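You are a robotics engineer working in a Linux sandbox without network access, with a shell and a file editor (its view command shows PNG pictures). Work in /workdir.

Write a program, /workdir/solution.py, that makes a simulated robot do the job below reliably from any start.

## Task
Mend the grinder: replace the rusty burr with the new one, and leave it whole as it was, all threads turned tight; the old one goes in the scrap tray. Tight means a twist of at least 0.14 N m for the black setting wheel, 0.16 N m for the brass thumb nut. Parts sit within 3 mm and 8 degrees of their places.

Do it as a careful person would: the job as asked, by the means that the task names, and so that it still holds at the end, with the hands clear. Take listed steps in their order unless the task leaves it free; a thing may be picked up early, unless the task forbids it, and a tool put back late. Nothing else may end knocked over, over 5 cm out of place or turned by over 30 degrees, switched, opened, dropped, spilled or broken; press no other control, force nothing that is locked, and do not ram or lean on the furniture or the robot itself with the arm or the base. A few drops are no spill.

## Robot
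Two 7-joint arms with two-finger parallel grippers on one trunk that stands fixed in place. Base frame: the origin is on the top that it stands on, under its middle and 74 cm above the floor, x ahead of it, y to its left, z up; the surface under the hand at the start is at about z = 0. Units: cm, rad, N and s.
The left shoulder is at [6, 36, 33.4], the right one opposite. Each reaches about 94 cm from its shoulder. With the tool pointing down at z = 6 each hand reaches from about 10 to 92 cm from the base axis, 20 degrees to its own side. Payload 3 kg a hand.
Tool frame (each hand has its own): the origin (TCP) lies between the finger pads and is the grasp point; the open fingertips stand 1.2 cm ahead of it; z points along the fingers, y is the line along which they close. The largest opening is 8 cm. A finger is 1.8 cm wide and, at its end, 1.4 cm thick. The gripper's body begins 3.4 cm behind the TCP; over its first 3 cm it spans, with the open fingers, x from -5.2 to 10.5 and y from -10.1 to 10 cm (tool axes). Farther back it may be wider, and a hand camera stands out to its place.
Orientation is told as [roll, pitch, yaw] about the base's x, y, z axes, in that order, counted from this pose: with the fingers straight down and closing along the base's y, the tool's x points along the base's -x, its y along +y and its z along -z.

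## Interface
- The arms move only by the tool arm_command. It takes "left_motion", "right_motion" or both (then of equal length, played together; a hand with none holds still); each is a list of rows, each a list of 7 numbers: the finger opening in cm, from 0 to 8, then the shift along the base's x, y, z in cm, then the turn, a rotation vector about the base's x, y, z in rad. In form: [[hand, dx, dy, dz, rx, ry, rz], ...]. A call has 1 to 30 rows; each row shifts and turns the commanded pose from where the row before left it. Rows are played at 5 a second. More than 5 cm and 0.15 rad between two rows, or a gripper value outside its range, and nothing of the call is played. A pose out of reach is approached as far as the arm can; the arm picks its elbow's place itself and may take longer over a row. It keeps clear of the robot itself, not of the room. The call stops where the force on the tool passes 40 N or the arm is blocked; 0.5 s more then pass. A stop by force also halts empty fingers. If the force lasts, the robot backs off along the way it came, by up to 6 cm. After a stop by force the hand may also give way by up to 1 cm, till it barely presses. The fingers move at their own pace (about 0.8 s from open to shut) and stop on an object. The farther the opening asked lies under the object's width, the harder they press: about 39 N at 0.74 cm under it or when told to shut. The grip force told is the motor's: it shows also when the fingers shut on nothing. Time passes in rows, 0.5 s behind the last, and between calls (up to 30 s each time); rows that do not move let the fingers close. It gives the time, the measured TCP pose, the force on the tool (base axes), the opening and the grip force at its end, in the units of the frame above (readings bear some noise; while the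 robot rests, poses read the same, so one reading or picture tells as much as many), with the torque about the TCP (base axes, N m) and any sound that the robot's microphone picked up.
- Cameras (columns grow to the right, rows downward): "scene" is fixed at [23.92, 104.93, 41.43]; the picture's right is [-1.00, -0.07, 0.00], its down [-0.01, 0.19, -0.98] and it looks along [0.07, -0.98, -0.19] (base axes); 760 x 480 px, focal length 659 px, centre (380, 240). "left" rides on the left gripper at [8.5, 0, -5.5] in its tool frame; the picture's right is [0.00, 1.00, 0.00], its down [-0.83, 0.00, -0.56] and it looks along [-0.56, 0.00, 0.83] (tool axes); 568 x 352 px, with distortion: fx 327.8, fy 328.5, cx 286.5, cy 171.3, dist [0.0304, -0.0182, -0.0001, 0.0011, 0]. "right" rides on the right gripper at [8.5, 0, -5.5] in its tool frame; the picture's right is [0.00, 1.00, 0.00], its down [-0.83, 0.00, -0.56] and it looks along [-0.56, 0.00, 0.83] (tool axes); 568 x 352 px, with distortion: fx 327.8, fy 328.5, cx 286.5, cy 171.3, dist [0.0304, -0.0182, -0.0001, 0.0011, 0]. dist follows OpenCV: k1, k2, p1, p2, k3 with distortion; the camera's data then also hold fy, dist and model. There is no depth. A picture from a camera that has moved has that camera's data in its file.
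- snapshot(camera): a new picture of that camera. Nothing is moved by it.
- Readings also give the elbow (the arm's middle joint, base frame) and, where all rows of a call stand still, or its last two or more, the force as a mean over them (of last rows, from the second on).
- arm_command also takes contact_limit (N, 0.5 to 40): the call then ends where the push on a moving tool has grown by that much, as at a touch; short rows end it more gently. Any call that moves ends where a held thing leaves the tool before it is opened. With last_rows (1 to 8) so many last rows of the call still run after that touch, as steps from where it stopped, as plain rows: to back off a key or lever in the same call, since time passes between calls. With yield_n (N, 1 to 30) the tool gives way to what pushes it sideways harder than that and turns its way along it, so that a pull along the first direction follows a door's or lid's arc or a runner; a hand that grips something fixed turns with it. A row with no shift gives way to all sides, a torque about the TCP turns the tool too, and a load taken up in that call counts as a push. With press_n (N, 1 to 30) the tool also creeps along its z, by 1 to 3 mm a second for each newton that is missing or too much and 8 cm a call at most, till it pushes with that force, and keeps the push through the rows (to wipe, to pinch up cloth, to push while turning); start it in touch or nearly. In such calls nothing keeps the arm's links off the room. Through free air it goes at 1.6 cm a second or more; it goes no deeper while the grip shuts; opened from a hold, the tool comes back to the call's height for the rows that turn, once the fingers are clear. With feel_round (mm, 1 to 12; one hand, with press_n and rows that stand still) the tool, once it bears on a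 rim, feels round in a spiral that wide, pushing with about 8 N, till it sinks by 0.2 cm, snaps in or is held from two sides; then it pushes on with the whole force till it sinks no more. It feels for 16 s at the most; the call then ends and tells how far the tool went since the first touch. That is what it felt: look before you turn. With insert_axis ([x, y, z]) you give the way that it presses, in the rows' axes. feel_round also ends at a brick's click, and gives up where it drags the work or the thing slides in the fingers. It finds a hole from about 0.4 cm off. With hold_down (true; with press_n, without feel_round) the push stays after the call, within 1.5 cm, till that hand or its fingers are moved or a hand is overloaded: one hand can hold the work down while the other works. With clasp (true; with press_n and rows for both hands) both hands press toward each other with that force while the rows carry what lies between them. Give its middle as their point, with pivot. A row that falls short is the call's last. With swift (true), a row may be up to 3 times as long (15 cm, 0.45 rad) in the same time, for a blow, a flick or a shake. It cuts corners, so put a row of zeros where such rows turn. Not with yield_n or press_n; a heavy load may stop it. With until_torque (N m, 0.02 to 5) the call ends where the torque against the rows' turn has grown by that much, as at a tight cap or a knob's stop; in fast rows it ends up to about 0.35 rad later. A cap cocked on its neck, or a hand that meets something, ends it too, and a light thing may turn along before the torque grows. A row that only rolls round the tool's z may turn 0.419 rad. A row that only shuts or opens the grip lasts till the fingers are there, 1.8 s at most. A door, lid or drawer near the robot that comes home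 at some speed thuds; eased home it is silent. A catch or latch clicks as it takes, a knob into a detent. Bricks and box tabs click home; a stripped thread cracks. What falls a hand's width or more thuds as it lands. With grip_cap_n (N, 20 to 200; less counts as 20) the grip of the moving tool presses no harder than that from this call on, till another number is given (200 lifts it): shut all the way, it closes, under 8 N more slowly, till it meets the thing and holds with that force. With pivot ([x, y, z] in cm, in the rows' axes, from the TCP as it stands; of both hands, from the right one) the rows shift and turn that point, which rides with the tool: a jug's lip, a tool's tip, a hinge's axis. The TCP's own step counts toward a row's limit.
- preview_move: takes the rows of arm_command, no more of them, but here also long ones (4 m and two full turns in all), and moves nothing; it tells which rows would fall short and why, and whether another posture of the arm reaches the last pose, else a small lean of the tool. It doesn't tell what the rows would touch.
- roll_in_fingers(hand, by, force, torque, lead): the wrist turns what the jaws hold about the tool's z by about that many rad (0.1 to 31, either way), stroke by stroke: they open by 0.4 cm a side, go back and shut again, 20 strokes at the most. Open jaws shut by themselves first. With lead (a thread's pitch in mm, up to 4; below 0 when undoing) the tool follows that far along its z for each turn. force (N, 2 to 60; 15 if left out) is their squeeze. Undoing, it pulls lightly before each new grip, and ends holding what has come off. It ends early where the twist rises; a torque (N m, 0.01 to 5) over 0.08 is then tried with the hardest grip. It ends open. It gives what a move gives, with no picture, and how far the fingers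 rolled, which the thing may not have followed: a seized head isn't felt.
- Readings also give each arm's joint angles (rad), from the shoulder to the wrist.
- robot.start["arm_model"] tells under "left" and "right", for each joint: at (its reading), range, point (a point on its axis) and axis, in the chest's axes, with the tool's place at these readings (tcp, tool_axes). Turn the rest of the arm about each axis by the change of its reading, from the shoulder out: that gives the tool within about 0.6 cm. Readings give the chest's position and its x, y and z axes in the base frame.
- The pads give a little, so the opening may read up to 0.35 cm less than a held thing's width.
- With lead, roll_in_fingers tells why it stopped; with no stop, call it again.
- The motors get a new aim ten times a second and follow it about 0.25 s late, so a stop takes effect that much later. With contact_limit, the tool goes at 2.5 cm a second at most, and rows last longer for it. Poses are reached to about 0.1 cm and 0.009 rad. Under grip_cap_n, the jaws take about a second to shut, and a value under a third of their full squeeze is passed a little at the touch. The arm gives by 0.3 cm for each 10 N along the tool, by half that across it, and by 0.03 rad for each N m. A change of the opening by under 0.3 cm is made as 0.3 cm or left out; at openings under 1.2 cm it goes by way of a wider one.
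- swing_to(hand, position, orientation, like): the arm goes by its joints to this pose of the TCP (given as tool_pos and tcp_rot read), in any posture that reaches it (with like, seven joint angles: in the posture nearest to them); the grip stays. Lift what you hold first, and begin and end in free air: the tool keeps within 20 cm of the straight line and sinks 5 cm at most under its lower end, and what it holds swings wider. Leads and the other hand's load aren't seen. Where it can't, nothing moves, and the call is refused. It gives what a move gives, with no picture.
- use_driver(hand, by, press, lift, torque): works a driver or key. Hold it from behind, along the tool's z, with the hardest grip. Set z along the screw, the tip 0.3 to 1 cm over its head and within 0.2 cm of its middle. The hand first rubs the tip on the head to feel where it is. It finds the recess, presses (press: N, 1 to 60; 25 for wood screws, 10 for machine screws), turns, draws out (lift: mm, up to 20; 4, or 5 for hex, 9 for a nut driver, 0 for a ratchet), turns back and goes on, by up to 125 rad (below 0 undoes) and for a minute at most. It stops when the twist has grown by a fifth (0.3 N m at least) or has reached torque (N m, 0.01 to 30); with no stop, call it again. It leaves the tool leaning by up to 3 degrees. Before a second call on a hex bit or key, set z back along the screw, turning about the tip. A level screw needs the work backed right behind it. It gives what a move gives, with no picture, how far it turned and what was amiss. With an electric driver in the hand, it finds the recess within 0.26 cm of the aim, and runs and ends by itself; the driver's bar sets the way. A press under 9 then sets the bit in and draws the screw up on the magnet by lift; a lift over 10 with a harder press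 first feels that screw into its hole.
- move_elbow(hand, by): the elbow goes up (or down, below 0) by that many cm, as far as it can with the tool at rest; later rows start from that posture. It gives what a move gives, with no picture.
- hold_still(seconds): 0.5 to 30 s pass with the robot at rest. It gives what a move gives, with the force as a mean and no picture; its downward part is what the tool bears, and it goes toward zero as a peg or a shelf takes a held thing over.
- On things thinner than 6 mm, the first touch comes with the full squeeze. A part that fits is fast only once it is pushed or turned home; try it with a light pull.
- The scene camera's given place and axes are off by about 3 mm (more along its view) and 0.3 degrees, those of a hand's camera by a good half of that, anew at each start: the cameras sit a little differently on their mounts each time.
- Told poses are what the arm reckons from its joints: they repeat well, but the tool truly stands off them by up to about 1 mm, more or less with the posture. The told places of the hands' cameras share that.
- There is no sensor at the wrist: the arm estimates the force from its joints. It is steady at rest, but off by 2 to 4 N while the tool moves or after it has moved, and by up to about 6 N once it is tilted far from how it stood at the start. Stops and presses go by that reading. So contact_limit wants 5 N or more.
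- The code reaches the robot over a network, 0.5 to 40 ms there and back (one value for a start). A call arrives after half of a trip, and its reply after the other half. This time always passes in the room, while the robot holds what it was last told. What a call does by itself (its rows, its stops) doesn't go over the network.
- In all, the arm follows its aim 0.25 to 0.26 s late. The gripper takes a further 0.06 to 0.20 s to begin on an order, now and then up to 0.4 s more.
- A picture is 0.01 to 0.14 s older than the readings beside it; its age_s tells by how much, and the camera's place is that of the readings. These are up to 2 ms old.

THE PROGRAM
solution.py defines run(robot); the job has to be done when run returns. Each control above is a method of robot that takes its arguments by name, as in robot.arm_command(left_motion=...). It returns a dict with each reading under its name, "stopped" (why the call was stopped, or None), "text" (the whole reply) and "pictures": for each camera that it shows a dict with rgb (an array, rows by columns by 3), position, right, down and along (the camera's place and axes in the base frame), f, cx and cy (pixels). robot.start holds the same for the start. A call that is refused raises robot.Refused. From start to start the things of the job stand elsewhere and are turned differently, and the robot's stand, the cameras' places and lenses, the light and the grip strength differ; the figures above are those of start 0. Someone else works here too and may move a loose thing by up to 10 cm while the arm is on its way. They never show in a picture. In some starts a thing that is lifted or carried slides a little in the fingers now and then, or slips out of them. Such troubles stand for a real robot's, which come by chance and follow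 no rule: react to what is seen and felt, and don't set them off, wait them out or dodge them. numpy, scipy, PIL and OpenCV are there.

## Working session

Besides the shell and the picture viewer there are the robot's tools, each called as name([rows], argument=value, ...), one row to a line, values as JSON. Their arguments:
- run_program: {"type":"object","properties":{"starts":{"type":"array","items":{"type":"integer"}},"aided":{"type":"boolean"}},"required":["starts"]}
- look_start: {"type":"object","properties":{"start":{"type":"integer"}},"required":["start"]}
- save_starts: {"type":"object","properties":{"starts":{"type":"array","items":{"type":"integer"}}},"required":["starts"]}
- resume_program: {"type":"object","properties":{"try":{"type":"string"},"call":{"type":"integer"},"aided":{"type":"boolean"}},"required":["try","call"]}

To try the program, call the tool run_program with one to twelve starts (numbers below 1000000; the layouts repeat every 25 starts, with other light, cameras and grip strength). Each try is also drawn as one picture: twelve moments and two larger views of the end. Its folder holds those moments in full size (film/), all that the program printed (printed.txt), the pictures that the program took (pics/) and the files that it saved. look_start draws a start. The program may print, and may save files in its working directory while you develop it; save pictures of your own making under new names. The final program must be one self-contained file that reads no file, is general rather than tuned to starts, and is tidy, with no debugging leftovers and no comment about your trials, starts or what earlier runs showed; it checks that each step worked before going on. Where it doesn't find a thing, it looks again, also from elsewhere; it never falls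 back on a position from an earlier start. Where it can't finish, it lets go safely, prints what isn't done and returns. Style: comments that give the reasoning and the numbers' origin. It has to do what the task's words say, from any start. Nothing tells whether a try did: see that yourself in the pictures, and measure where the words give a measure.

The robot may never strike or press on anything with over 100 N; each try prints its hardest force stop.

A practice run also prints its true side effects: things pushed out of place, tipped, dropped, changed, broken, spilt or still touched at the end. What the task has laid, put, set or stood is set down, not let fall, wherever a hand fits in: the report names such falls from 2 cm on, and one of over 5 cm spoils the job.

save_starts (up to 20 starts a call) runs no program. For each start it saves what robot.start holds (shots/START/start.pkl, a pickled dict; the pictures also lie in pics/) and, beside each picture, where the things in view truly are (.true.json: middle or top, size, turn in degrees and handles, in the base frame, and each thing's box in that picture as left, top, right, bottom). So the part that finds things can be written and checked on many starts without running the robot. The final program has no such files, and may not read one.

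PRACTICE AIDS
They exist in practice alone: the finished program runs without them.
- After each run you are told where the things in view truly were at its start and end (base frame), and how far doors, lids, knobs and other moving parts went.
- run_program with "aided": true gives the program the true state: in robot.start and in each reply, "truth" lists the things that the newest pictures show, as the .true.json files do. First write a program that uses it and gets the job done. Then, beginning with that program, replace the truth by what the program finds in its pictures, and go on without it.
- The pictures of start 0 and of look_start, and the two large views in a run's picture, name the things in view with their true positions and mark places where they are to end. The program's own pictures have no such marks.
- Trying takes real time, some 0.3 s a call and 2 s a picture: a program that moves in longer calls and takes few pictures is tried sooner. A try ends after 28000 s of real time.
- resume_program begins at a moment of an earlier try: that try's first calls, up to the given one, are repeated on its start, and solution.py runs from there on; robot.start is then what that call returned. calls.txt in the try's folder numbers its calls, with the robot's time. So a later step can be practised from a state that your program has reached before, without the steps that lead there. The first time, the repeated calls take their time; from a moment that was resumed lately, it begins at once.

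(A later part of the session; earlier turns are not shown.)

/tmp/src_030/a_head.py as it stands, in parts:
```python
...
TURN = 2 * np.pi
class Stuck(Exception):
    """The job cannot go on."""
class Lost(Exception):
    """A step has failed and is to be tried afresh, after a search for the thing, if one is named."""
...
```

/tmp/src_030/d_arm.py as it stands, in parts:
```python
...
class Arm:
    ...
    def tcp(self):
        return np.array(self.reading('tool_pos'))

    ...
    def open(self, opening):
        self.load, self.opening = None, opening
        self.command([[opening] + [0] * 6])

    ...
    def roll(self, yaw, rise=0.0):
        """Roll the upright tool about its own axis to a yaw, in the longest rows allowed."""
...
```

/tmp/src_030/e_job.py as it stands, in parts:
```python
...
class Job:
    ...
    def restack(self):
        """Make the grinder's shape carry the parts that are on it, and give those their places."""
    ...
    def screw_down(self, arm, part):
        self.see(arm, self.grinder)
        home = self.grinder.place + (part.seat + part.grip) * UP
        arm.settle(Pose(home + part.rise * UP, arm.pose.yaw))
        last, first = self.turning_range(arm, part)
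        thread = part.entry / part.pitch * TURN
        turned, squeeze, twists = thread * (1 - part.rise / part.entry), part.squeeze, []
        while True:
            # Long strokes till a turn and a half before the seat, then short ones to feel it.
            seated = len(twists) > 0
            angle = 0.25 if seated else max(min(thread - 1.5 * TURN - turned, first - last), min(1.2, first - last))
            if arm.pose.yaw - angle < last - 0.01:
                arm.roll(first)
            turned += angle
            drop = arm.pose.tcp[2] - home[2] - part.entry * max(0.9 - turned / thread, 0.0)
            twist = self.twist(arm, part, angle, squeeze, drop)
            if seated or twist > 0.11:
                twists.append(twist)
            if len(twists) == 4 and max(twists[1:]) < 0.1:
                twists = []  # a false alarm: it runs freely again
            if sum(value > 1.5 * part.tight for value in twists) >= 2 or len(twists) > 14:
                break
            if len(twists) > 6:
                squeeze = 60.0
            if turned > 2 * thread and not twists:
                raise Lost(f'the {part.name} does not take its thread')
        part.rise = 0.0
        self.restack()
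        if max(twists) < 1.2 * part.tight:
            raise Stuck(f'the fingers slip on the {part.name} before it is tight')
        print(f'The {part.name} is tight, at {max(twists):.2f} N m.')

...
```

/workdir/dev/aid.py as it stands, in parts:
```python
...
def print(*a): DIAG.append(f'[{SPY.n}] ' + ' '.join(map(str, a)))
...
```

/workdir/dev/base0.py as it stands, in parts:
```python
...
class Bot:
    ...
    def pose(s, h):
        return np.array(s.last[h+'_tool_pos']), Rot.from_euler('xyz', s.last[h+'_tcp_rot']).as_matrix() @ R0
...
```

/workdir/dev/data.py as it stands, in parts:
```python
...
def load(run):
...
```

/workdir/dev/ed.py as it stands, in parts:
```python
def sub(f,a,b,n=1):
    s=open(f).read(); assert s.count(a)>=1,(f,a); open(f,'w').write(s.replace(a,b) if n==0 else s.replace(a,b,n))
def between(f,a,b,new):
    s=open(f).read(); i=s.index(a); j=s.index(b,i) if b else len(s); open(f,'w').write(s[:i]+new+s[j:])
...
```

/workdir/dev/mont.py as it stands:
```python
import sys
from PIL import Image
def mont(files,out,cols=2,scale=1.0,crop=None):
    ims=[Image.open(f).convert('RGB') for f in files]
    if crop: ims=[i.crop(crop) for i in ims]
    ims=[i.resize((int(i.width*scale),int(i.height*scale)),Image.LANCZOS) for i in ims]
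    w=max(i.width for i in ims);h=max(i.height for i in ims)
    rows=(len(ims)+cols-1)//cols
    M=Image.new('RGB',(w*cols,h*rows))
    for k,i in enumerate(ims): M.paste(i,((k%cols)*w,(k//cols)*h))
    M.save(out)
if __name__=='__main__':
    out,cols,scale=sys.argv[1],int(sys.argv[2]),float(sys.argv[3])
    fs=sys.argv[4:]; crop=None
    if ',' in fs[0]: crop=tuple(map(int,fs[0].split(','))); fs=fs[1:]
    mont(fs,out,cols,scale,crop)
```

```bash
cd /workdir; cat runs/030_start1*/printed.txt | grep -i tight | head -40; grep -n "def make_parts" -A32 dev/src/b_shapes.py
```

```text
The setting wheel is tight, at 0.38 N m.
The thumb nut is tight, at 0.40 N m.
The setting wheel is tight, at 0.44 N m.
The thumb nut is tight, at 0.40 N m.
The setting wheel is tight, at 0.42 N m.
The thumb nut is tight, at 0.36 N m.
The setting wheel is tight, at 0.42 N m.
The thumb nut is tight, at 0.27 N m.
The setting wheel is tight, at 0.40 N m.
The thumb nut is tight, at 0.31 N m.
The setting wheel is tight, at 0.40 N m.
The thumb nut is tight, at 0.32 N m.
The setting wheel is tight, at 0.44 N m.
The thumb nut is tight, at 0.28 N m.
The setting wheel is tight, at 0.25 N m.
The thumb nut is tight, at 0.31 N m.
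The setting wheel is tight, at 0.36 N m.
Stopped: no hand can get at the thumb nut.  Not done: put on the thumb nut tight; check the work.
The setting wheel is tight, at 0.43 N m.
The thumb nut is tight, at 0.39 N m.
Stopped: the fingers slip on the setting wheel before it is tight.  Not done: put on the setting wheel tight; put on the crank; put on the thumb nut tight; check the work.
The setting wheel is tight, at 0.34 N m.
The thumb nut is tight, at 0.40 N m.
199:def make_parts():
200-    tipped = lambda *degrees: tuple(turn_about([0, 1, 0], np.radians(angle)) for angle in degrees)
201-    on_axis = lambda *heights: tuple(z * UP for z in heights)
202-    behind = np.radians([0, 8, -8, 15, -15])
203-    burr = dict(seat=7.7, width=3.3, opening=5.0, lean=np.radians(44), rests=tipped(0, 90, 120, 180), handles=on_axis(0.8))
204-    return (Part('thumb nut', NUT, seat=15.6, grip=1.3, width=2.42, opening=4.4, rests=tipped(0, 90, 180),
205-                 handles=on_axis(0.75), pitch=0.08, entry=0.5, tight=0.16),
206-            Part('crank', CRANK, seat=14.3, grip=1.35, width=2.05, opening=4.0, holds=(*behind, *(np.pi + behind[::-1])),
207-                 rests=tipped(2, -161) + tuple(turn_about([1, 0, 0], angle) for angle in np.radians([76, -76, 90, -90])),
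208-                 handles=(np.array([7.08, 0, 2.8]),)),
209-            Part('setting wheel', WHEEL, seat=13.0, grip=1.35, width=3.08, opening=5.0, rests=tipped(0, 90),
210-                 handles=on_axis(0.62, 0.2, 1.04), pitch=0.125, entry=0.52, tight=0.14, squeeze=30.0),
211-            Part('hopper', HOPPER, seat=7.1, grip=6.5, width=5.7, opening=7.7, holds=tuple(np.arange(36) * TURN / 36),
212-                 rests=tipped(0, 83, 180), handles=on_axis(5.2, 1.2)),
213-            Part('rusty burr', RUSTY, grip=1.75, **burr),
214-            Part('new burr', BURR, grip=1.9, mounted=False, **burr))
215-
216-
```

```bash
cd /workdir; python3 - <<'E'
import sys; sys.path.insert(0,'dev')
from ed import *
between(E,"        turned, squeeze, twists = thread * (1 - part.rise","        part.rise = 0.0\n        self.restack()\n        if max(twists)",'''        turned, squeeze, twists = thread * (1 - part.rise / part.entry), part.squeeze, []
        # A reading of the twist scatters by 0.06 N m, so ask for two that lie well over the mark.
        while sum(twist > (1.5 if len(twists) < 14 else 1.25) * part.tight for twist in twists) < 2:
            if turned > 2 * thread or len(twists) > 30:
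                raise Lost(f'the {part.name} does not come tight on its thread')
            # Long strokes till a turn and a half before the seat, then shorter ones; the shortest once it resists.
            angle = 0.25 if twists else min(max(thread - 1.5 * TURN - turned, 1.2), first - last)
            if arm.pose.yaw - angle < last - 0.01:
                arm.roll(first)
            turned += angle
            drop = arm.pose.tcp[2] - home[2] - part.entry * max(0.9 - turned / thread, 0.0)
            twist = self.twist(arm, part, angle, squeeze if len(twists) < 7 else 60.0, drop)
            if twists or twist > 0.11:
                twists.append(twist)
            if len(twists) > 3 and np.mean(twists[-3:]) < 0.06:
                twists = []  # a false alarm: it runs freely
''')
sub(E,"""        if max(twists) < 1.2 * part.tight:
            raise Stuck(f'the fingers slip on the {part.name} before it is tight')
""","")
sub(E,"turned, squeeze, twists = thread * (1 - part.rise / part.entry), part.squeeze, []","turned, twists = thread * (1 - part.rise / part.entry), []")
sub(E,"angle, squeeze if len(twists) < 7","angle, part.squeeze if len(twists) < 7")
E
grep -n "def screw_down" -A32 dev/src/e_job.py; cat dev/mock.py; cat dev/mocks.sh; cat runs/030_start108/printed.txt; ls runs/030_start108/pics | tail -12
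```

```text
529:    def screw_down(self, arm, part):
530-        self.see(arm, self.grinder)
531-        home = self.grinder.place + (part.seat + part.grip) * UP
532-        arm.settle(Pose(home + part.rise * UP, arm.pose.yaw))
533-        last, first = self.turning_range(arm, part)
534-        thread = part.entry / part.pitch * TURN
535-        turned, twists = thread * (1 - part.rise / part.entry), []
536-        # A reading of the twist scatters by 0.06 N m, so ask for two that lie well over the mark.
537-        while sum(twist > (1.5 if len(twists) < 14 else 1.25) * part.tight for twist in twists) < 2:
538-            if turned > 2 * thread or len(twists) > 30:
539-                raise Lost(f'the {part.name} does not come tight on its thread')
540-            # Long strokes till a turn and a half before the seat, then shorter ones; the shortest once it resists.
541-            angle = 0.25 if twists else min(max(thread - 1.5 * TURN - turned, 1.2), first - last)
542-            if arm.pose.yaw - angle < last - 0.01:
543-                arm.roll(first)
544-            turned += angle
545-            drop = arm.pose.tcp[2] - home[2] - part.entry * max(0.9 - turned / thread, 0.0)
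546-            twist = self.twist(arm, part, angle, part.squeeze if len(twists) < 7 else 60.0, drop)
547-            if twists or twist > 0.11:
548-                twists.append(twist)
549-            if len(twists) > 3 and np.mean(twists[-3:]) < 0.06:
550-                twists = []  # a false alarm: it runs freely
551-        part.rise = 0.0
552-        self.restack()
553-        print(f'The {part.name} is tight, at {max(twists):.2f} N m.')
554-
555-    # -- looking
556-
557-    def see(self, arm, thing, view=None):
558-        """Look at a thing from where the hand is, and set its place right."""
559-        view, place, turn = view or arm.look(), thing.place, thing.turn
560-        others = self.things(thing)
561-        if arm.load:
"""Kinematic stand-in for the robot with crude pictures, to exercise the code: [DROP=p] python3 mock.py start..."""
import sys, pickle, json, glob, importlib.util, numpy as np, time, os, cv2
from scipy.spatial.transform import Rotation as Rot
spec = importlib.util.spec_from_file_location('sol', os.environ.get('SOL', '/workdir/solution.py')); S = importlib.util.module_from_spec(spec); sys.modules['sol']=S; spec.loader.exec_module(S)
os.chdir('/tmp')
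sys.path.insert(0, '/workdir/dev'); from data import load
DROP = float(os.environ.get('DROP', 0)); SEED = int(os.environ.get('SEED', 0))
COL = {'grinder': (90, 90, 90), 'scrap tray': (100, 140, 200), 'board': (130, 130, 130), 'thumb nut': (210, 160, 30), 'hopper': (200, 150, 30), 'crank': (170, 170, 170),
       'setting wheel': (50, 50, 50), 'rusty burr': (130, 60, 40), 'new burr': (180, 180, 180)}
FLIP = np.diag([1., -1, -1])
CAM = np.array([[0, 1, 0], [-.83, 0, -.56], [-.56, 0, .83]]) / [[1], [1.00125], [1.00125]]
class Mock:
    class Refused(Exception): pass
    def __init__(s, n):
        s.start = pickle.load(open(f'/workdir/shots/{n % 25}/start.pkl', 'rb')); s.T = {}; s.rng = np.random.default_rng(n + 1000 * SEED)
        D = load(sorted(glob.glob(f'/workdir/runs/02[0-5]*_start{n}'))[0]); s.pics = {h: [d['pic'] for d in D[:4] if d['side'] == h] for h in ('left', 'right')}
        for f in glob.glob(f'/workdir/shots/{n % 25}/pics/*.true.json'):
            for t in json.load(open(f))['things']: s.T[t['name']] = t
        for d in D[::-1]: s.T.update(d['now'])
        if 'scrap tray' not in s.T: s.T['scrap tray'] = dict(name='scrap tray', centre=s.T['scrap']['top'], yaw=s.T['scrap']['yaw'], tilt=0, foot_top_z=[0, 2.2])
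        if 'spares board' not in s.T: s.T['spares board'] = s.T['new burr']
        g = s.T['grinder body']; s.g = np.array(g['centre'][:2]); s.P = {}; s.fixed = []
        for k, sh in (('grinder', S.BODY), ('scrap tray', S.TRAY), ('board', S.BOARD)):
            t = S.Thing(k, sh); t.stand([*s.T[S.NAMES[k]]['centre'][:2], 0], np.radians(s.T[S.NAMES[k]]['yaw'])); s.fixed.append(t)
        for p in S.make_parts():
            if p.mounted: p.stand([*s.g, p.seat], np.radians(g['yaw']))
            else: p.stand([*s.T['new burr']['centre'][:2], 0.6], 0)
            p.ang = 0.0; s.P[p.name] = p
        s.A = {h: dict(p=np.array(s.start[h + '_tool_pos']), R=Rot.from_euler('xyz', s.start[h + '_tcp_rot']).as_matrix() @ S.TOOL_DOWN, w=8.0, held=None, M=0, F=0) for h in ('left', 'right')}
        s.t = 0; s.drops = []; s.wood = {}
    def reply(s, stopped=None):
        r = dict(stopped=stopped, time_s=s.t)
        for h, a in s.A.items():
            r.update({h + '_tool_pos': list(a['p']), h + '_tcp_rot': list(Rot.from_matrix(a['R'] @ S.TOOL_DOWN).as_euler('xyz')), h + '_width': a['w'], h + '_joint angles': [0] * 7, h + '_elbow': [0] * 3, h + '_moment': [0, 0, a['M']], h + '_ft_force': [0, 0, a['F']]})
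        r['truth'] = [dict(name=S.NAMES[p.name], centre=list(np.round(p.world(p.shape.extremes.mean(0)), 1).tolist()), yaw=round(np.degrees(p.yaw)), tilt=round(np.degrees(p.tilt))) for p in s.P.values()]; return r
    def snapshot(s, camera):
        if s.pics[camera]: return dict(pictures={camera: s.pics[camera].pop(0)})
        a = s.A[camera]; eye = a['p'] + a['R'] @ [8.5, 0, -5.5]; ax = a['R'] @ CAM.T
        cast = next(x for x in S.SPY.job.arms if x.side == camera).cast; gain = np.exp([cast[0], 0, -cast[1]])
        im = np.zeros((352, 568, 3), np.uint8); im[:] = (193, 140, 91)
        def px(P):
            L = (P - eye) @ ax; return np.round((L[:, :2] / np.maximum(L[:, 2:], .5) * 328 + [286.5, 171.3]) * 16).clip(-1e6, 1e6).astype(np.int32)
        items = [(t, k) for t in s.fixed[1:] + s.fixed[:1] for k in range(len(t.shape.corners)) if k < 3]
        items += sorted([(t, k) for t in s.P.values() for k in range(len(t.shape.corners))], key=lambda i: i[0].world(i[0].shape.corners[i[1]].mean(0))[2] + .001 * i[1])
        for t, k in items:
            C = t.world(t.shape.corners[k])
            if ((C - eye) @ ax[:, 2]).min() < 1: continue
            h = cv2.convexHull(px(C)); c = np.array(COL[t.name]); cv2.fillConvexPoly(im, h, (c * (1 - .1 * k)).tolist(), cv2.LINE_AA, 4)
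            cv2.polylines(im, [h], True, (c * (.6 - .1 * k)).tolist(), 1, cv2.LINE_AA, 4)
            if k == min(len(t.shape.corners), 3) - 1:
                for rim in t.shape.rims:
                    if ((eye - t.world(rim[0])) @ t.turn[:, 2] > 0) == (rim[0, 2] > .3): cv2.polylines(im, [px(t.world(rim))], True, (c * .5).tolist(), 1, cv2.LINE_AA, 4)
        im = np.clip(im * gain + s.rng.normal(0, 1.5, im.shape), 0, 255).astype(np.uint8)
        return dict(truth=s.reply()['truth'], pictures={camera: dict(rgb=im, position=eye, right=ax[:, 0], down=ax[:, 1], along=ax[:, 2], f=328., cx=286.5, cy=171.3)})
    def swing_to(s, hand, position, orientation, like):
        s.A[hand].update(p=np.array(position), R=Rot.from_euler('xyz', orientation).as_matrix() @ S.TOOL_DOWN); return s.reply()
    def move_elbow(s, **kw): return s.reply()
    hold_still = move_elbow
    def preview_move(s, **kw): return {}
    def level(s, p):
        return next((z for t, z in zip(s.fixed[1:], (.4, .6)) if np.abs((p - t.place) @ t.turn)[:2].max() < 4.8), 0)
    def settle(s, p):
        if S.apart(p.place, s.g) < 1: return
        def laid(rest):  # the rest, turned about the vertical, that is nearest to the present turn
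            return max((S.turn_about(S.UP, y) @ rest for y in np.radians(np.arange(0, 360, 1))), key=lambda R: R[:, 2] @ p.turn[:, 2] + (.3 if p.holds else .01) * R[:, 0] @ p.turn[:, 0])
        rests = p.rests if p.name != 'setting wheel' else [p.rests[1] if abs(p.turn[2, 2]) < .375 else p.rests[0] if p.turn[2, 2] > 0 else FLIP]
        R = max(map(laid, rests), key=lambda R: R[:, 2] @ p.turn[:, 2]); c = p.shape.extremes.mean(0); w = p.world(c)
        p.lay(c, np.array([*w[:2], s.level(w)]), R)
    def drop(s, a):
        p = a['held']; a.update(held=None, w=0); j = S.SPY.job
        for k in range(300):
            w = np.array([*a['p'][:2] + s.rng.normal(0, 7 + k / 10, 2), 0])
            if j.table.gap(w[None])[0] > 4 and all(S.apart(w, t.place) > 12 for t in s.fixed) and all(S.apart(w, q.place) > 7 for q in s.P.values() if q is not p) and np.hypot(*w[:2]) > 12 and np.hypot(w[0] - 6, abs(w[1]) - 36) > 15: break
        p.lay(p.shape.extremes.mean(0), w, S.turn_about(S.UP, s.rng.uniform(0, 6.3)) @ (FLIP if p.name == 'setting wheel' and s.rng.random() < float(os.environ.get('FLIP', .4)) else p.rests[s.rng.integers(len(p.rests))]))
        s.drops.append((p.name[:7], np.round(w[:2]).astype(int).tolist(), round(np.degrees(p.tilt)))); S.DIAG.append(f'   DROP {s.drops[-1]}')
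    def arm_command(s, **kw):
        h = 'left' if 'left_motion' in kw else 'right'; a = s.A[h]; rows = np.array(kw[h + '_motion']); assert len(rows) <= 30
        s.t += 0.5
        for r in rows:
            s.t += 0.2
            assert np.linalg.norm(r[1:4]) <= 5 and (np.linalg.norm(r[4:]) <= 0.15 or (abs(r[6]) <= .419 and not r[4:6].any())) and 0 <= r[0] <= 8, r
            if r[0] > 0:
                if a['held']: s.settle(a['held'])
                s.t += 0.6 * (a['w'] != r[0]); a.update(w=r[0], held=None, M=0)
            elif not a['held'] and a['w']:
                d = lambda p: min(np.linalg.norm(p.world(q) - a['p']) for q in (p.grip * S.UP, *p.handles))
                s.t += 0.8; p = min(s.P.values(), key=lambda p: np.linalg.norm(p.place + p.grip * S.UP - a['p']) if S.apart(p.place, s.g) < 1 else d(p))
                if d(p) < 1: a.update(w=p.width, held=p)
                else: a['w'] = 0
            dR = Rot.from_rotvec(r[4:]).as_matrix(); p = a['held']; old = a['p']
            a['p'] = a['p'] + r[1:4]; a['R'] = dR @ a['R']
            if p:
                p.place = a['p'] + dR @ (p.place - old); p.turn = dR @ p.turn
                on = S.apart(p.place, s.g) < 0.3
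                if on and p.turn[2, 2] > 0 and p.pitch and p.place[2] < p.seat + p.entry + 0.25:
                    full = p.entry / p.pitch * S.TURN
                    p.ang = np.clip(p.ang + r[6], -1, full); a['M'] = 0.3 * max(0, -p.ang)
                    if p.ang < full: p.place[2] = p.seat + p.entry * p.ang / full
                floor = p.seat + p.entry * (p.ang > 1 and p.turn[2, 2] > 0) if on else s.level(p.place); low = p.place[2] if on and p.turn[2, 2] > 0 else p.world(p.shape.extremes)[:, 2].min()
                if 'contact_limit' in kw and r[3] < 0 and low < floor:
                    a['p'][2] += floor - low; p.place[2] += floor - low
                    return s.reply('as much as was asked')
                if np.linalg.norm(r[1:4]) > 2 and s.rng.random() < DROP and len(s.drops) < int(os.environ.get('MAXD', 5)) and os.environ.get('ONLY', '') in p.name:
                    s.drop(a); return s.reply('the held thing left the tool')
        return s.reply()
S.Arm.raise_elbow = lambda s: None
if __name__ == '__main__':
    import io, contextlib
    for n in map(int, sys.argv[1:]):
        S.TRUTH.clear(); S.LOG.clear(); S.DIAG.clear(); m = Mock(n); buf = io.StringIO()
        with contextlib.redirect_stdout(buf): S.run(m)
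        out = list(S.DIAG); open(f'/tmp/mock{n}.txt', 'w').write('\n'.join(out) + '\n')
        arms = ''.join(l.split()[-1] for l in out if ' ok t=' in l)
        ok = all(S.apart(p.place, m.g) < .3 and abs(p.place[2] - p.seat) < .3 and p.tilt < .1 for k, p in m.P.items() if k != 'rusty burr') and m.level(m.P['rusty burr'].place) == .4
        print(n, arms, 'WHOLE' if ok else 'not whole', out[-1].replace('\n',' ')[-130:], 't', int(m.t), 'calls', len(S.LOG), 'retries', sum('Trying' in l for l in out), m.drops)
#!/bin/bash
cd /workdir; a=("$@"); h=$(( (${#a[@]}+1)/2 ))
OMP_NUM_THREADS=1 python3 dev/mock.py "${a[@]:0:$h}" > /tmp/o1 2>&1 & OMP_NUM_THREADS=1 python3 dev/mock.py "${a[@]:$h}" > /tmp/o2 2>&1; wait; cat /tmp/o1 /tmp/o2 | cut -c1-300 | head -40
The setting wheel is tight, at 0.36 N m.
Trying again: the crank slipped out of the fingers.
Trying again: the thumb nut is not where it was.
Trying again: the right arm finds no way there.
Stopped: no hand can get at the thumb nut.  Not done: put on the thumb nut tight; check the work.
451_left.json
451_left.png
465_left.json
465_left.png
468_left.json
468_left.png
474_left.json
474_left.png
478_left.json
478_left.png
484_left.json
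484_left.png
```

```bash
cd /workdir; tail -60 runs/030_start108/calls.txt | cut -c1-170; cd runs/030_start108/pics; ls | tail -24 | grep png; python3 /workdir/dev/mont.py /workdir/v/m1.png 3 0.8 $(ls *.png | tail -6)
```

```text
399 522.5 s arm_command
400 523.4 s arm_command
401 523.4 s preview_move
402 524.7 s arm_command
403 526.2 s arm_command
404 526.2 s preview_move
405 526.2 s snapshot
406 527.3 s arm_command
407 528.0 s arm_command
408 528.7 s arm_command
409 528.7 s snapshot
410 529.8 s arm_command
411 530.5 s arm_command
412 531.2 s arm_command
413 535.1 s arm_command
414 536.4 s arm_command
415 537.3 s arm_command
416 538.6 s arm_command
417 540.2 s arm_command
418 540.3 s preview_move
419 543.8 s arm_command
420 545.1 s arm_command
421 545.1 s preview_move
422 545.1 s snapshot
423 545.9 s arm_command
424 549.0 s arm_command
425 549.0 s snapshot
426 550.3 s arm_command
427 552.0 s arm_command
428 552.4 s preview_move
429 553.9 s arm_command
430 558.3 s arm_command
431 558.3 s snapshot
432 558.9 s preview_move
433 560.1 s arm_command
434 561.8 s arm_command
435 561.8 s snapshot
436 562.4 s preview_move
437 563.9 s arm_command
438 568.8 s arm_command
439 570.4 s arm_command
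440 570.4 s snapshot
441 571.2 s preview_move
442 573.8 s arm_command
443 577.6 s arm_command
444 577.7 s preview_move
445 581.6 s arm_command
446 583.7 s move_elbow
447 585.9 s swing_to
448 586.0 s preview_move
449 588.9 s arm_command
450 590.3 s arm_command
451 590.4 s preview_move
452 594.9 s arm_command
453 596.8 s move_elbow
454 597.9 s arm_command
455 602.8 s arm_command
456 603.5 s arm_command
457 604.4 s arm_command
458 605.1 s arm_command
418_left.png
422_left.png
426_left.png
434_left.png
437_left.png
447_left.png
451_left.png
465_left.png
468_left.png
474_left.png
478_left.png
484_left.png
```

View /workdir/v/m1.png

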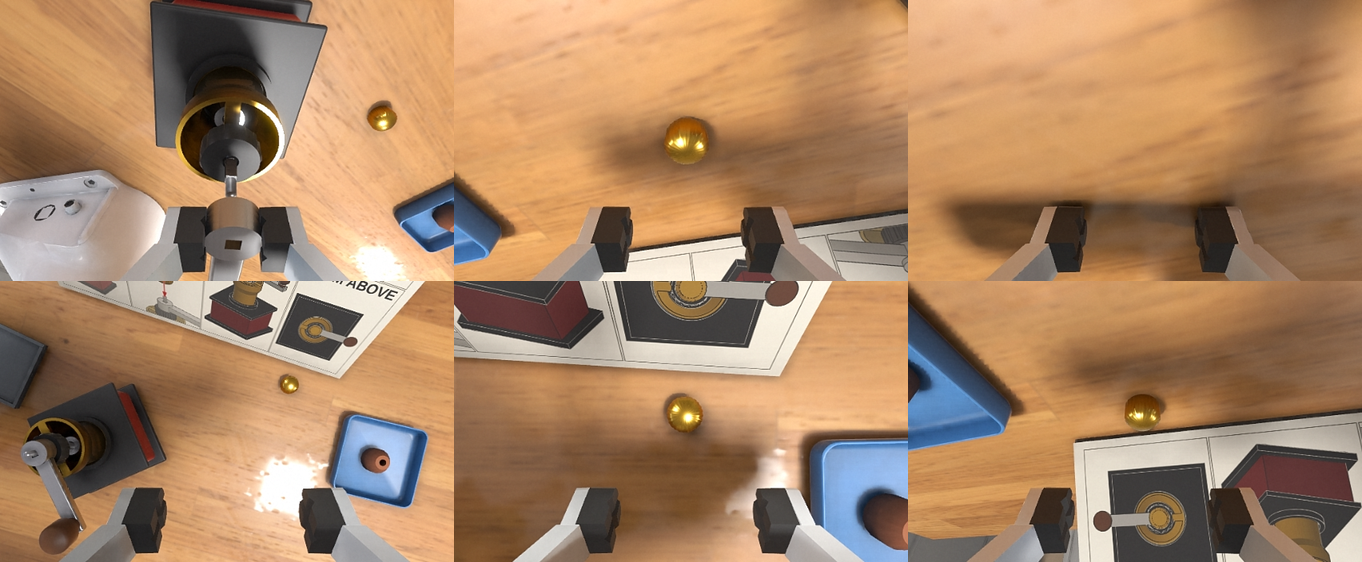

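View /workdir/runs/030_start108/film.png

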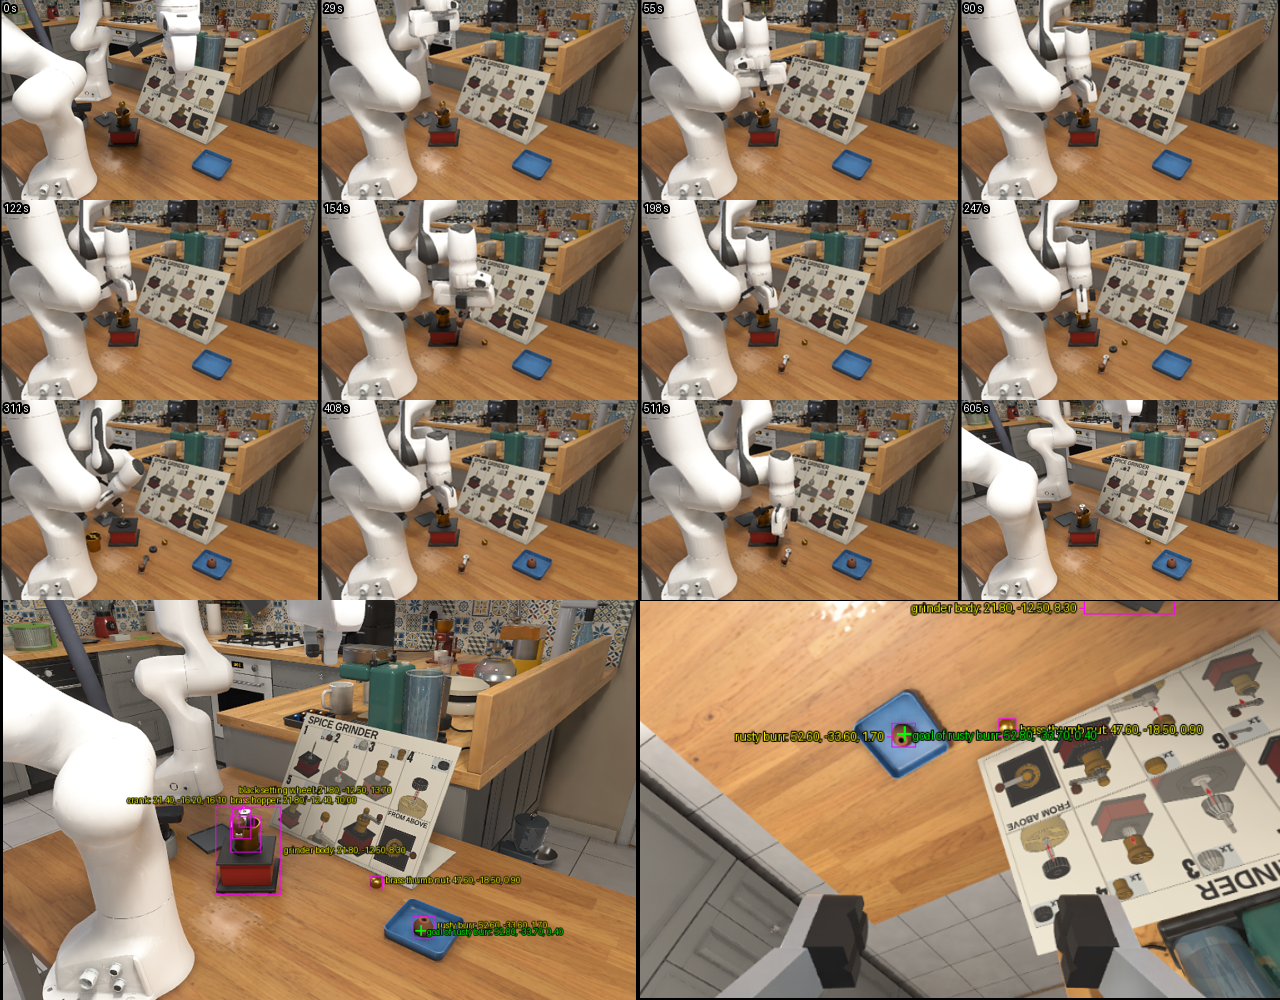

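```bash
cd /workdir; cat dev/vt.py | head -70; cat dev/data.py; python3 - <<'E'
import json,glob
for n in range(25):
    T={}
    for f in glob.glob(f'/workdir/shots/{n}/pics/*.true.json'):
        for t in json.load(open(f))['things']: T[t['name']]=t
    if n==0: print(list(T))
    for k,t in T.items():
        if 'leaf' in k or 'sheet' in k or 'instr' in k: print(n,{a:b for a,b in t.items() if a not in('box','name')})
E
```

```text
"""Helpers for trying the vision on stored pictures."""
import sys, importlib.util, subprocess, glob, numpy as np, cv2
sys.path.insert(0, '/workdir/dev')
from data import load
src = ''.join(open(f).read() for f in sorted(glob.glob('/workdir/dev/src/[a-z]*_*.py'), key=lambda f: f.split('/')[-1].split('_')[0]))
open('/tmp/sol_vt.py', 'w').write(src)
spec = importlib.util.spec_from_file_location('sol', '/tmp/sol_vt.py'); S = importlib.util.module_from_spec(spec); sys.modules['sol'] = S; spec.loader.exec_module(S)
np.set_printoptions(precision=2, suppress=True, linewidth=220)
NAMES = {'grinder': 'grinder body', 'scrap tray': 'scrap tray', 'board': 'spares board', 'thumb nut': 'brass thumb nut', 'crank': 'crank',
         'setting wheel': 'black setting wheel', 'hopper': 'brass hopper', 'rusty burr': 'rusty burr', 'new burr': 'new burr'}
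class FakeArm:
    def __init__(s, side): s.side = side; s.mount = np.zeros(6); s.cast = None
    def reading(s, k): return s.width
def views(D, arms=None):
    arms = arms or {h: FakeArm(h) for h in ('left', 'right')}; out = []
    for d in D:
        a = arms[d['side']]; a.tcp, a.turn, a.width = d['arm']['tcp'], d['arm']['turn'], d['arm']['width']
        v = S.View(d['pic'], a); v.d = d; out.append(v)
    return out
def things(truth):
    T = {t.name: t for t in (S.Thing('grinder', S.BODY), S.Thing('scrap tray', S.TRAY), S.Thing('board', S.BOARD), *S.make_parts())}
    for k in list(T):
        t = truth.get(NAMES[k])
        if t is None: del T[k]; continue
        c = np.array(t['centre'], float); yaw = np.radians(t['yaw'])
        if k == 'crank': c -= 3.585 * S.heading(yaw)
        c[2] = t['foot_top_z'][0]; T[k].stand(c, yaw); T[k].true_tilt = t['tilt']
    return T
PAL = dict(wood=(150, 100, 50), brass=(255, 220, 0), rust=(255, 0, 0), blue=(0, 0, 255), grey=(170, 170, 170), dark=(60, 60, 60), glare=(255, 255, 255))
def classes(v):
    im = np.zeros(v.rgb.shape, np.uint8); im[:] = (0, 120, 0)
    for k, c in PAL.items(): im[v.colours[k] > .5] = c
    return im
def overlay(v, th, others=(), z=1, crop=None, img=None):
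    im = cv2.resize((v.rgb if img is None else img).astype(np.uint8), None, fx=z, fy=z, interpolation=cv2.INTER_CUBIC)
    P, N = v.outline(th, others); px = v.project(P); e = v.edge_strength(px, N)
    for p, s in zip((px + .5) * z - .5, e):
        cv2.circle(im, tuple(np.round(p * 16).astype(int)), 16 if z > 1.5 else 10, (0, 255, 0) if s > .4 else (255, 0, 255), -1, cv2.LINE_AA, 4)
    if crop is not None:
        c = (v.project(th.world(th.shape.cloud.mean(0))) * z).astype(int)
        im = cv2.copyMakeBorder(im, crop, crop, crop, crop, cv2.BORDER_CONSTANT); c = np.clip(c, 0, np.array(im.shape[1::-1]) - 2 * crop)
        im = im[c[1]:c[1] + 2 * crop, c[0]:c[0] + 2 * crop]
    return im
def sheet(ims, cols, out='/workdir/v/m1.png', scale=1):
    h, w = max(i.shape[0] for i in ims), max(i.shape[1] for i in ims); M = np.zeros((h * -(-len(ims) // cols), w * cols, 3), np.uint8)
    for k, i in enumerate(ims): M[k // cols * h:k // cols * h + i.shape[0], k % cols * w:k % cols * w + i.shape[1]] = i
    if scale != 1: M = cv2.resize(M, None, fx=scale, fy=scale, interpolation=cv2.INTER_AREA)
    cv2.imwrite(out, M[..., ::-1])
def stacked(T, names=None):
    g = T['grinder']; sh = S.BODY
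    for k, p in T.items():
        if isinstance(p, S.Part) and S.apart(p.place, g.place) < .4 and abs(p.place[2] - p.seat) < .25: sh = sh.carrying(p.shape, p.seat)
    g.shape = sh; return g
import pickle
def calibrated(run):
    D=load(run); V=views(D); M=pickle.load(open('/workdir/v/mounts.pkl','rb'))
    for v in V: v.mount[:]=M.get((run,v.d['side']),0)
    return D,V
def cases(name=None):
    for c in pickle.load(open('/workdir/v/cases.pkl','rb')):
        if name and c['name']!=name: continue
        arms={h:FakeArm(h) for h in ('left','right')}; views(c['first'][:2],arms); V=views(c['D'],arms)
        for v in V: v.mount[:]=v.d['arm']['mount']
        B=c['B']; P={t.name:t for t in S.make_parts()}; p=P[c['name']]; p.place,p.turn=B[c['name']][:2]
        g=S.Thing('grinder',S.BODY); g.place,g.turn=B['grinder'][:2]
        for k,t in P.items():
            if B[k][2]: g.shape=g.shape.carrying(t.shape,t.seat)
        yield c,V,p,g
"""Loads the pictures of a run with their camera data, truth and the arm's state."""
import pickle, glob, os, numpy as np, cv2
def load(run):
    L = pickle.load(open(f'{run}/log.pkl', 'rb')); out = []; truth = {}
    files = sorted(f for f in glob.glob(f'{run}/pics/*.png') if not os.path.basename(f).startswith('000_'))
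    files.sort(key=lambda f: int(os.path.basename(f).split('_')[0]))
    snaps = [e for e in L if e['call'] == 'snapshot']
    for e, f in zip(snaps, files):
        side = e['kw']['camera']; assert side in f, (f, side)
        pic = dict(e['cam'][side], rgb=cv2.imread(f)[..., ::-1].copy())
        now = {t['name']: t for t in e['reply'].get('truth', [])}
        truth = {**truth, **now}
        out.append(dict(file=f, side=side, pic=pic, now=now, truth=truth, arm=e['arms'][side], tag=e['tag'], belief=e['belief'], n=e['n'], why=e.get('why')))
    return out
['grinder body', 'new burr', 'brass hopper', 'crank', 'black setting wheel', 'brass thumb nut', 'scrap', 'spice grinder leaflet', 'coffee maker lid', 'capsule coffee maker', 'coffee maker water tank', 'spares board']
0 {'centre': [56.0, 0.4, 13.3], 'size': [42.0, 19.3, 26.5], 'yaw': -130.0, 'tilt': 0, 'foot_top_z': [0.0, 26.5]}
1 {'centre': [51.6, 3.9, 13.3], 'size': [42.0, 19.3, 26.5], 'yaw': -42.0, 'tilt': 0, 'foot_top_z': [0.0, 26.5]}
2 {'centre': [54.1, 2.2, 13.3], 'size': [42.0, 19.3, 26.5], 'yaw': -50.0, 'tilt': 0, 'foot_top_z': [0.0, 26.5]}
3 {'centre': [53.8, 1.3, 13.3], 'size': [42.0, 19.3, 26.5], 'yaw': -40.0, 'tilt': 0, 'foot_top_z': [0.0, 26.5]}
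4 {'centre': [53.5, 3.5, 13.3], 'size': [42.0, 19.3, 26.5], 'yaw': -43.0, 'tilt': 0, 'foot_top_z': [0.0, 26.5]}
5 {'centre': [55.0, 3.0, 13.3], 'size': [42.0, 19.3, 26.5], 'yaw': -89.0, 'tilt': 0, 'foot_top_z': [0.0, 26.5]}
6 {'centre': [54.2, 5.9, 13.3], 'size': [42.0, 19.3, 26.5], 'yaw': -45.0, 'tilt': 0, 'foot_top_z': [0.0, 26.5]}
7 {'centre': [54.8, 8.1, 13.3], 'size': [42.0, 19.3, 26.5], 'yaw': -87.0, 'tilt': 0, 'foot_top_z': [0.0, 26.5]}
8 {'centre': [47.4, 0.8, 13.3], 'size': [42.0, 19.3, 26.5], 'yaw': -48.0, 'tilt': 0, 'foot_top_z': [0.0, 26.5]}
9 {'centre': [51.4, 4.5, 13.3], 'size': [42.0, 19.3, 26.5], 'yaw': -47.0, 'tilt': 0, 'foot_top_z': [0.0, 26.5]}
10 {'centre': [59.2, 15.2, 13.3], 'size': [42.0, 19.3, 26.5], 'yaw': -99.0, 'tilt': 0, 'foot_top_z': [0.0, 26.5]}
11 {'centre': [53.7, 3.9, 13.3], 'size': [42.0, 19.3, 26.5], 'yaw': -46.0, 'tilt': 0, 'foot_top_z': [0.0, 26.5]}
13 {'centre': [56.4, 5.7, 13.3], 'size': [42.0, 19.3, 26.5], 'yaw': -90.0, 'tilt': 0, 'foot_top_z': [0.0, 26.5]}
14 {'centre': [51.5, -2.9, 13.3], 'size': [42.0, 19.3, 26.5], 'yaw': -54.0, 'tilt': 0, 'foot_top_z': [0.0, 26.5]}
15 {'centre': [48.3, 1.7, 13.3], 'size': [42.0, 19.3, 26.5], 'yaw': -41.0, 'tilt': 0, 'foot_top_z': [0.0, 26.5]}
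16 {'centre': [51.3, 4.4, 13.3], 'size': [42.0, 19.3, 26.5], 'yaw': -38.0, 'tilt': 0, 'foot_top_z': [0.0, 26.5]}
18 {'centre': [51.1, -0.7, 13.3], 'size': [42.0, 19.3, 26.5], 'yaw': -50.0, 'tilt': 0, 'foot_top_z': [0.0, 26.5]}
19 {'centre': [59.9, 15.5, 13.3], 'size': [42.0, 19.3, 26.5], 'yaw': -97.0, 'tilt': 0, 'foot_top_z': [0.0, 26.5]}
20 {'centre': [51.8, 3.1, 13.3], 'size': [42.0, 19.3, 26.5], 'yaw': -47.0, 'tilt': 0, 'foot_top_z': [0.0, 26.5]}
21 {'centre': [51.3, 5.2, 13.3], 'size': [42.0, 19.3, 26.5], 'yaw': -42.0, 'tilt': 0, 'foot_top_z': [0.0, 26.5]}
22 {'centre': [50.0, -1.5, 13.3], 'size': [42.0, 19.3, 26.5], 'yaw': -40.0, 'tilt': 0, 'foot_top_z': [0.0, 26.5]}
23 {'centre': [52.6, 3.1, 13.3], 'size': [42.0, 19.3, 26.5], 'yaw': -37.0, 'tilt': 0, 'foot_top_z': [0.0, 26.5]}
24 {'centre': [55.2, -7.1, 13.3], 'size': [42.0, 19.3, 26.5], 'yaw': -51.0, 'tilt': 0, 'foot_top_z': [0.0, 26.5]}
```

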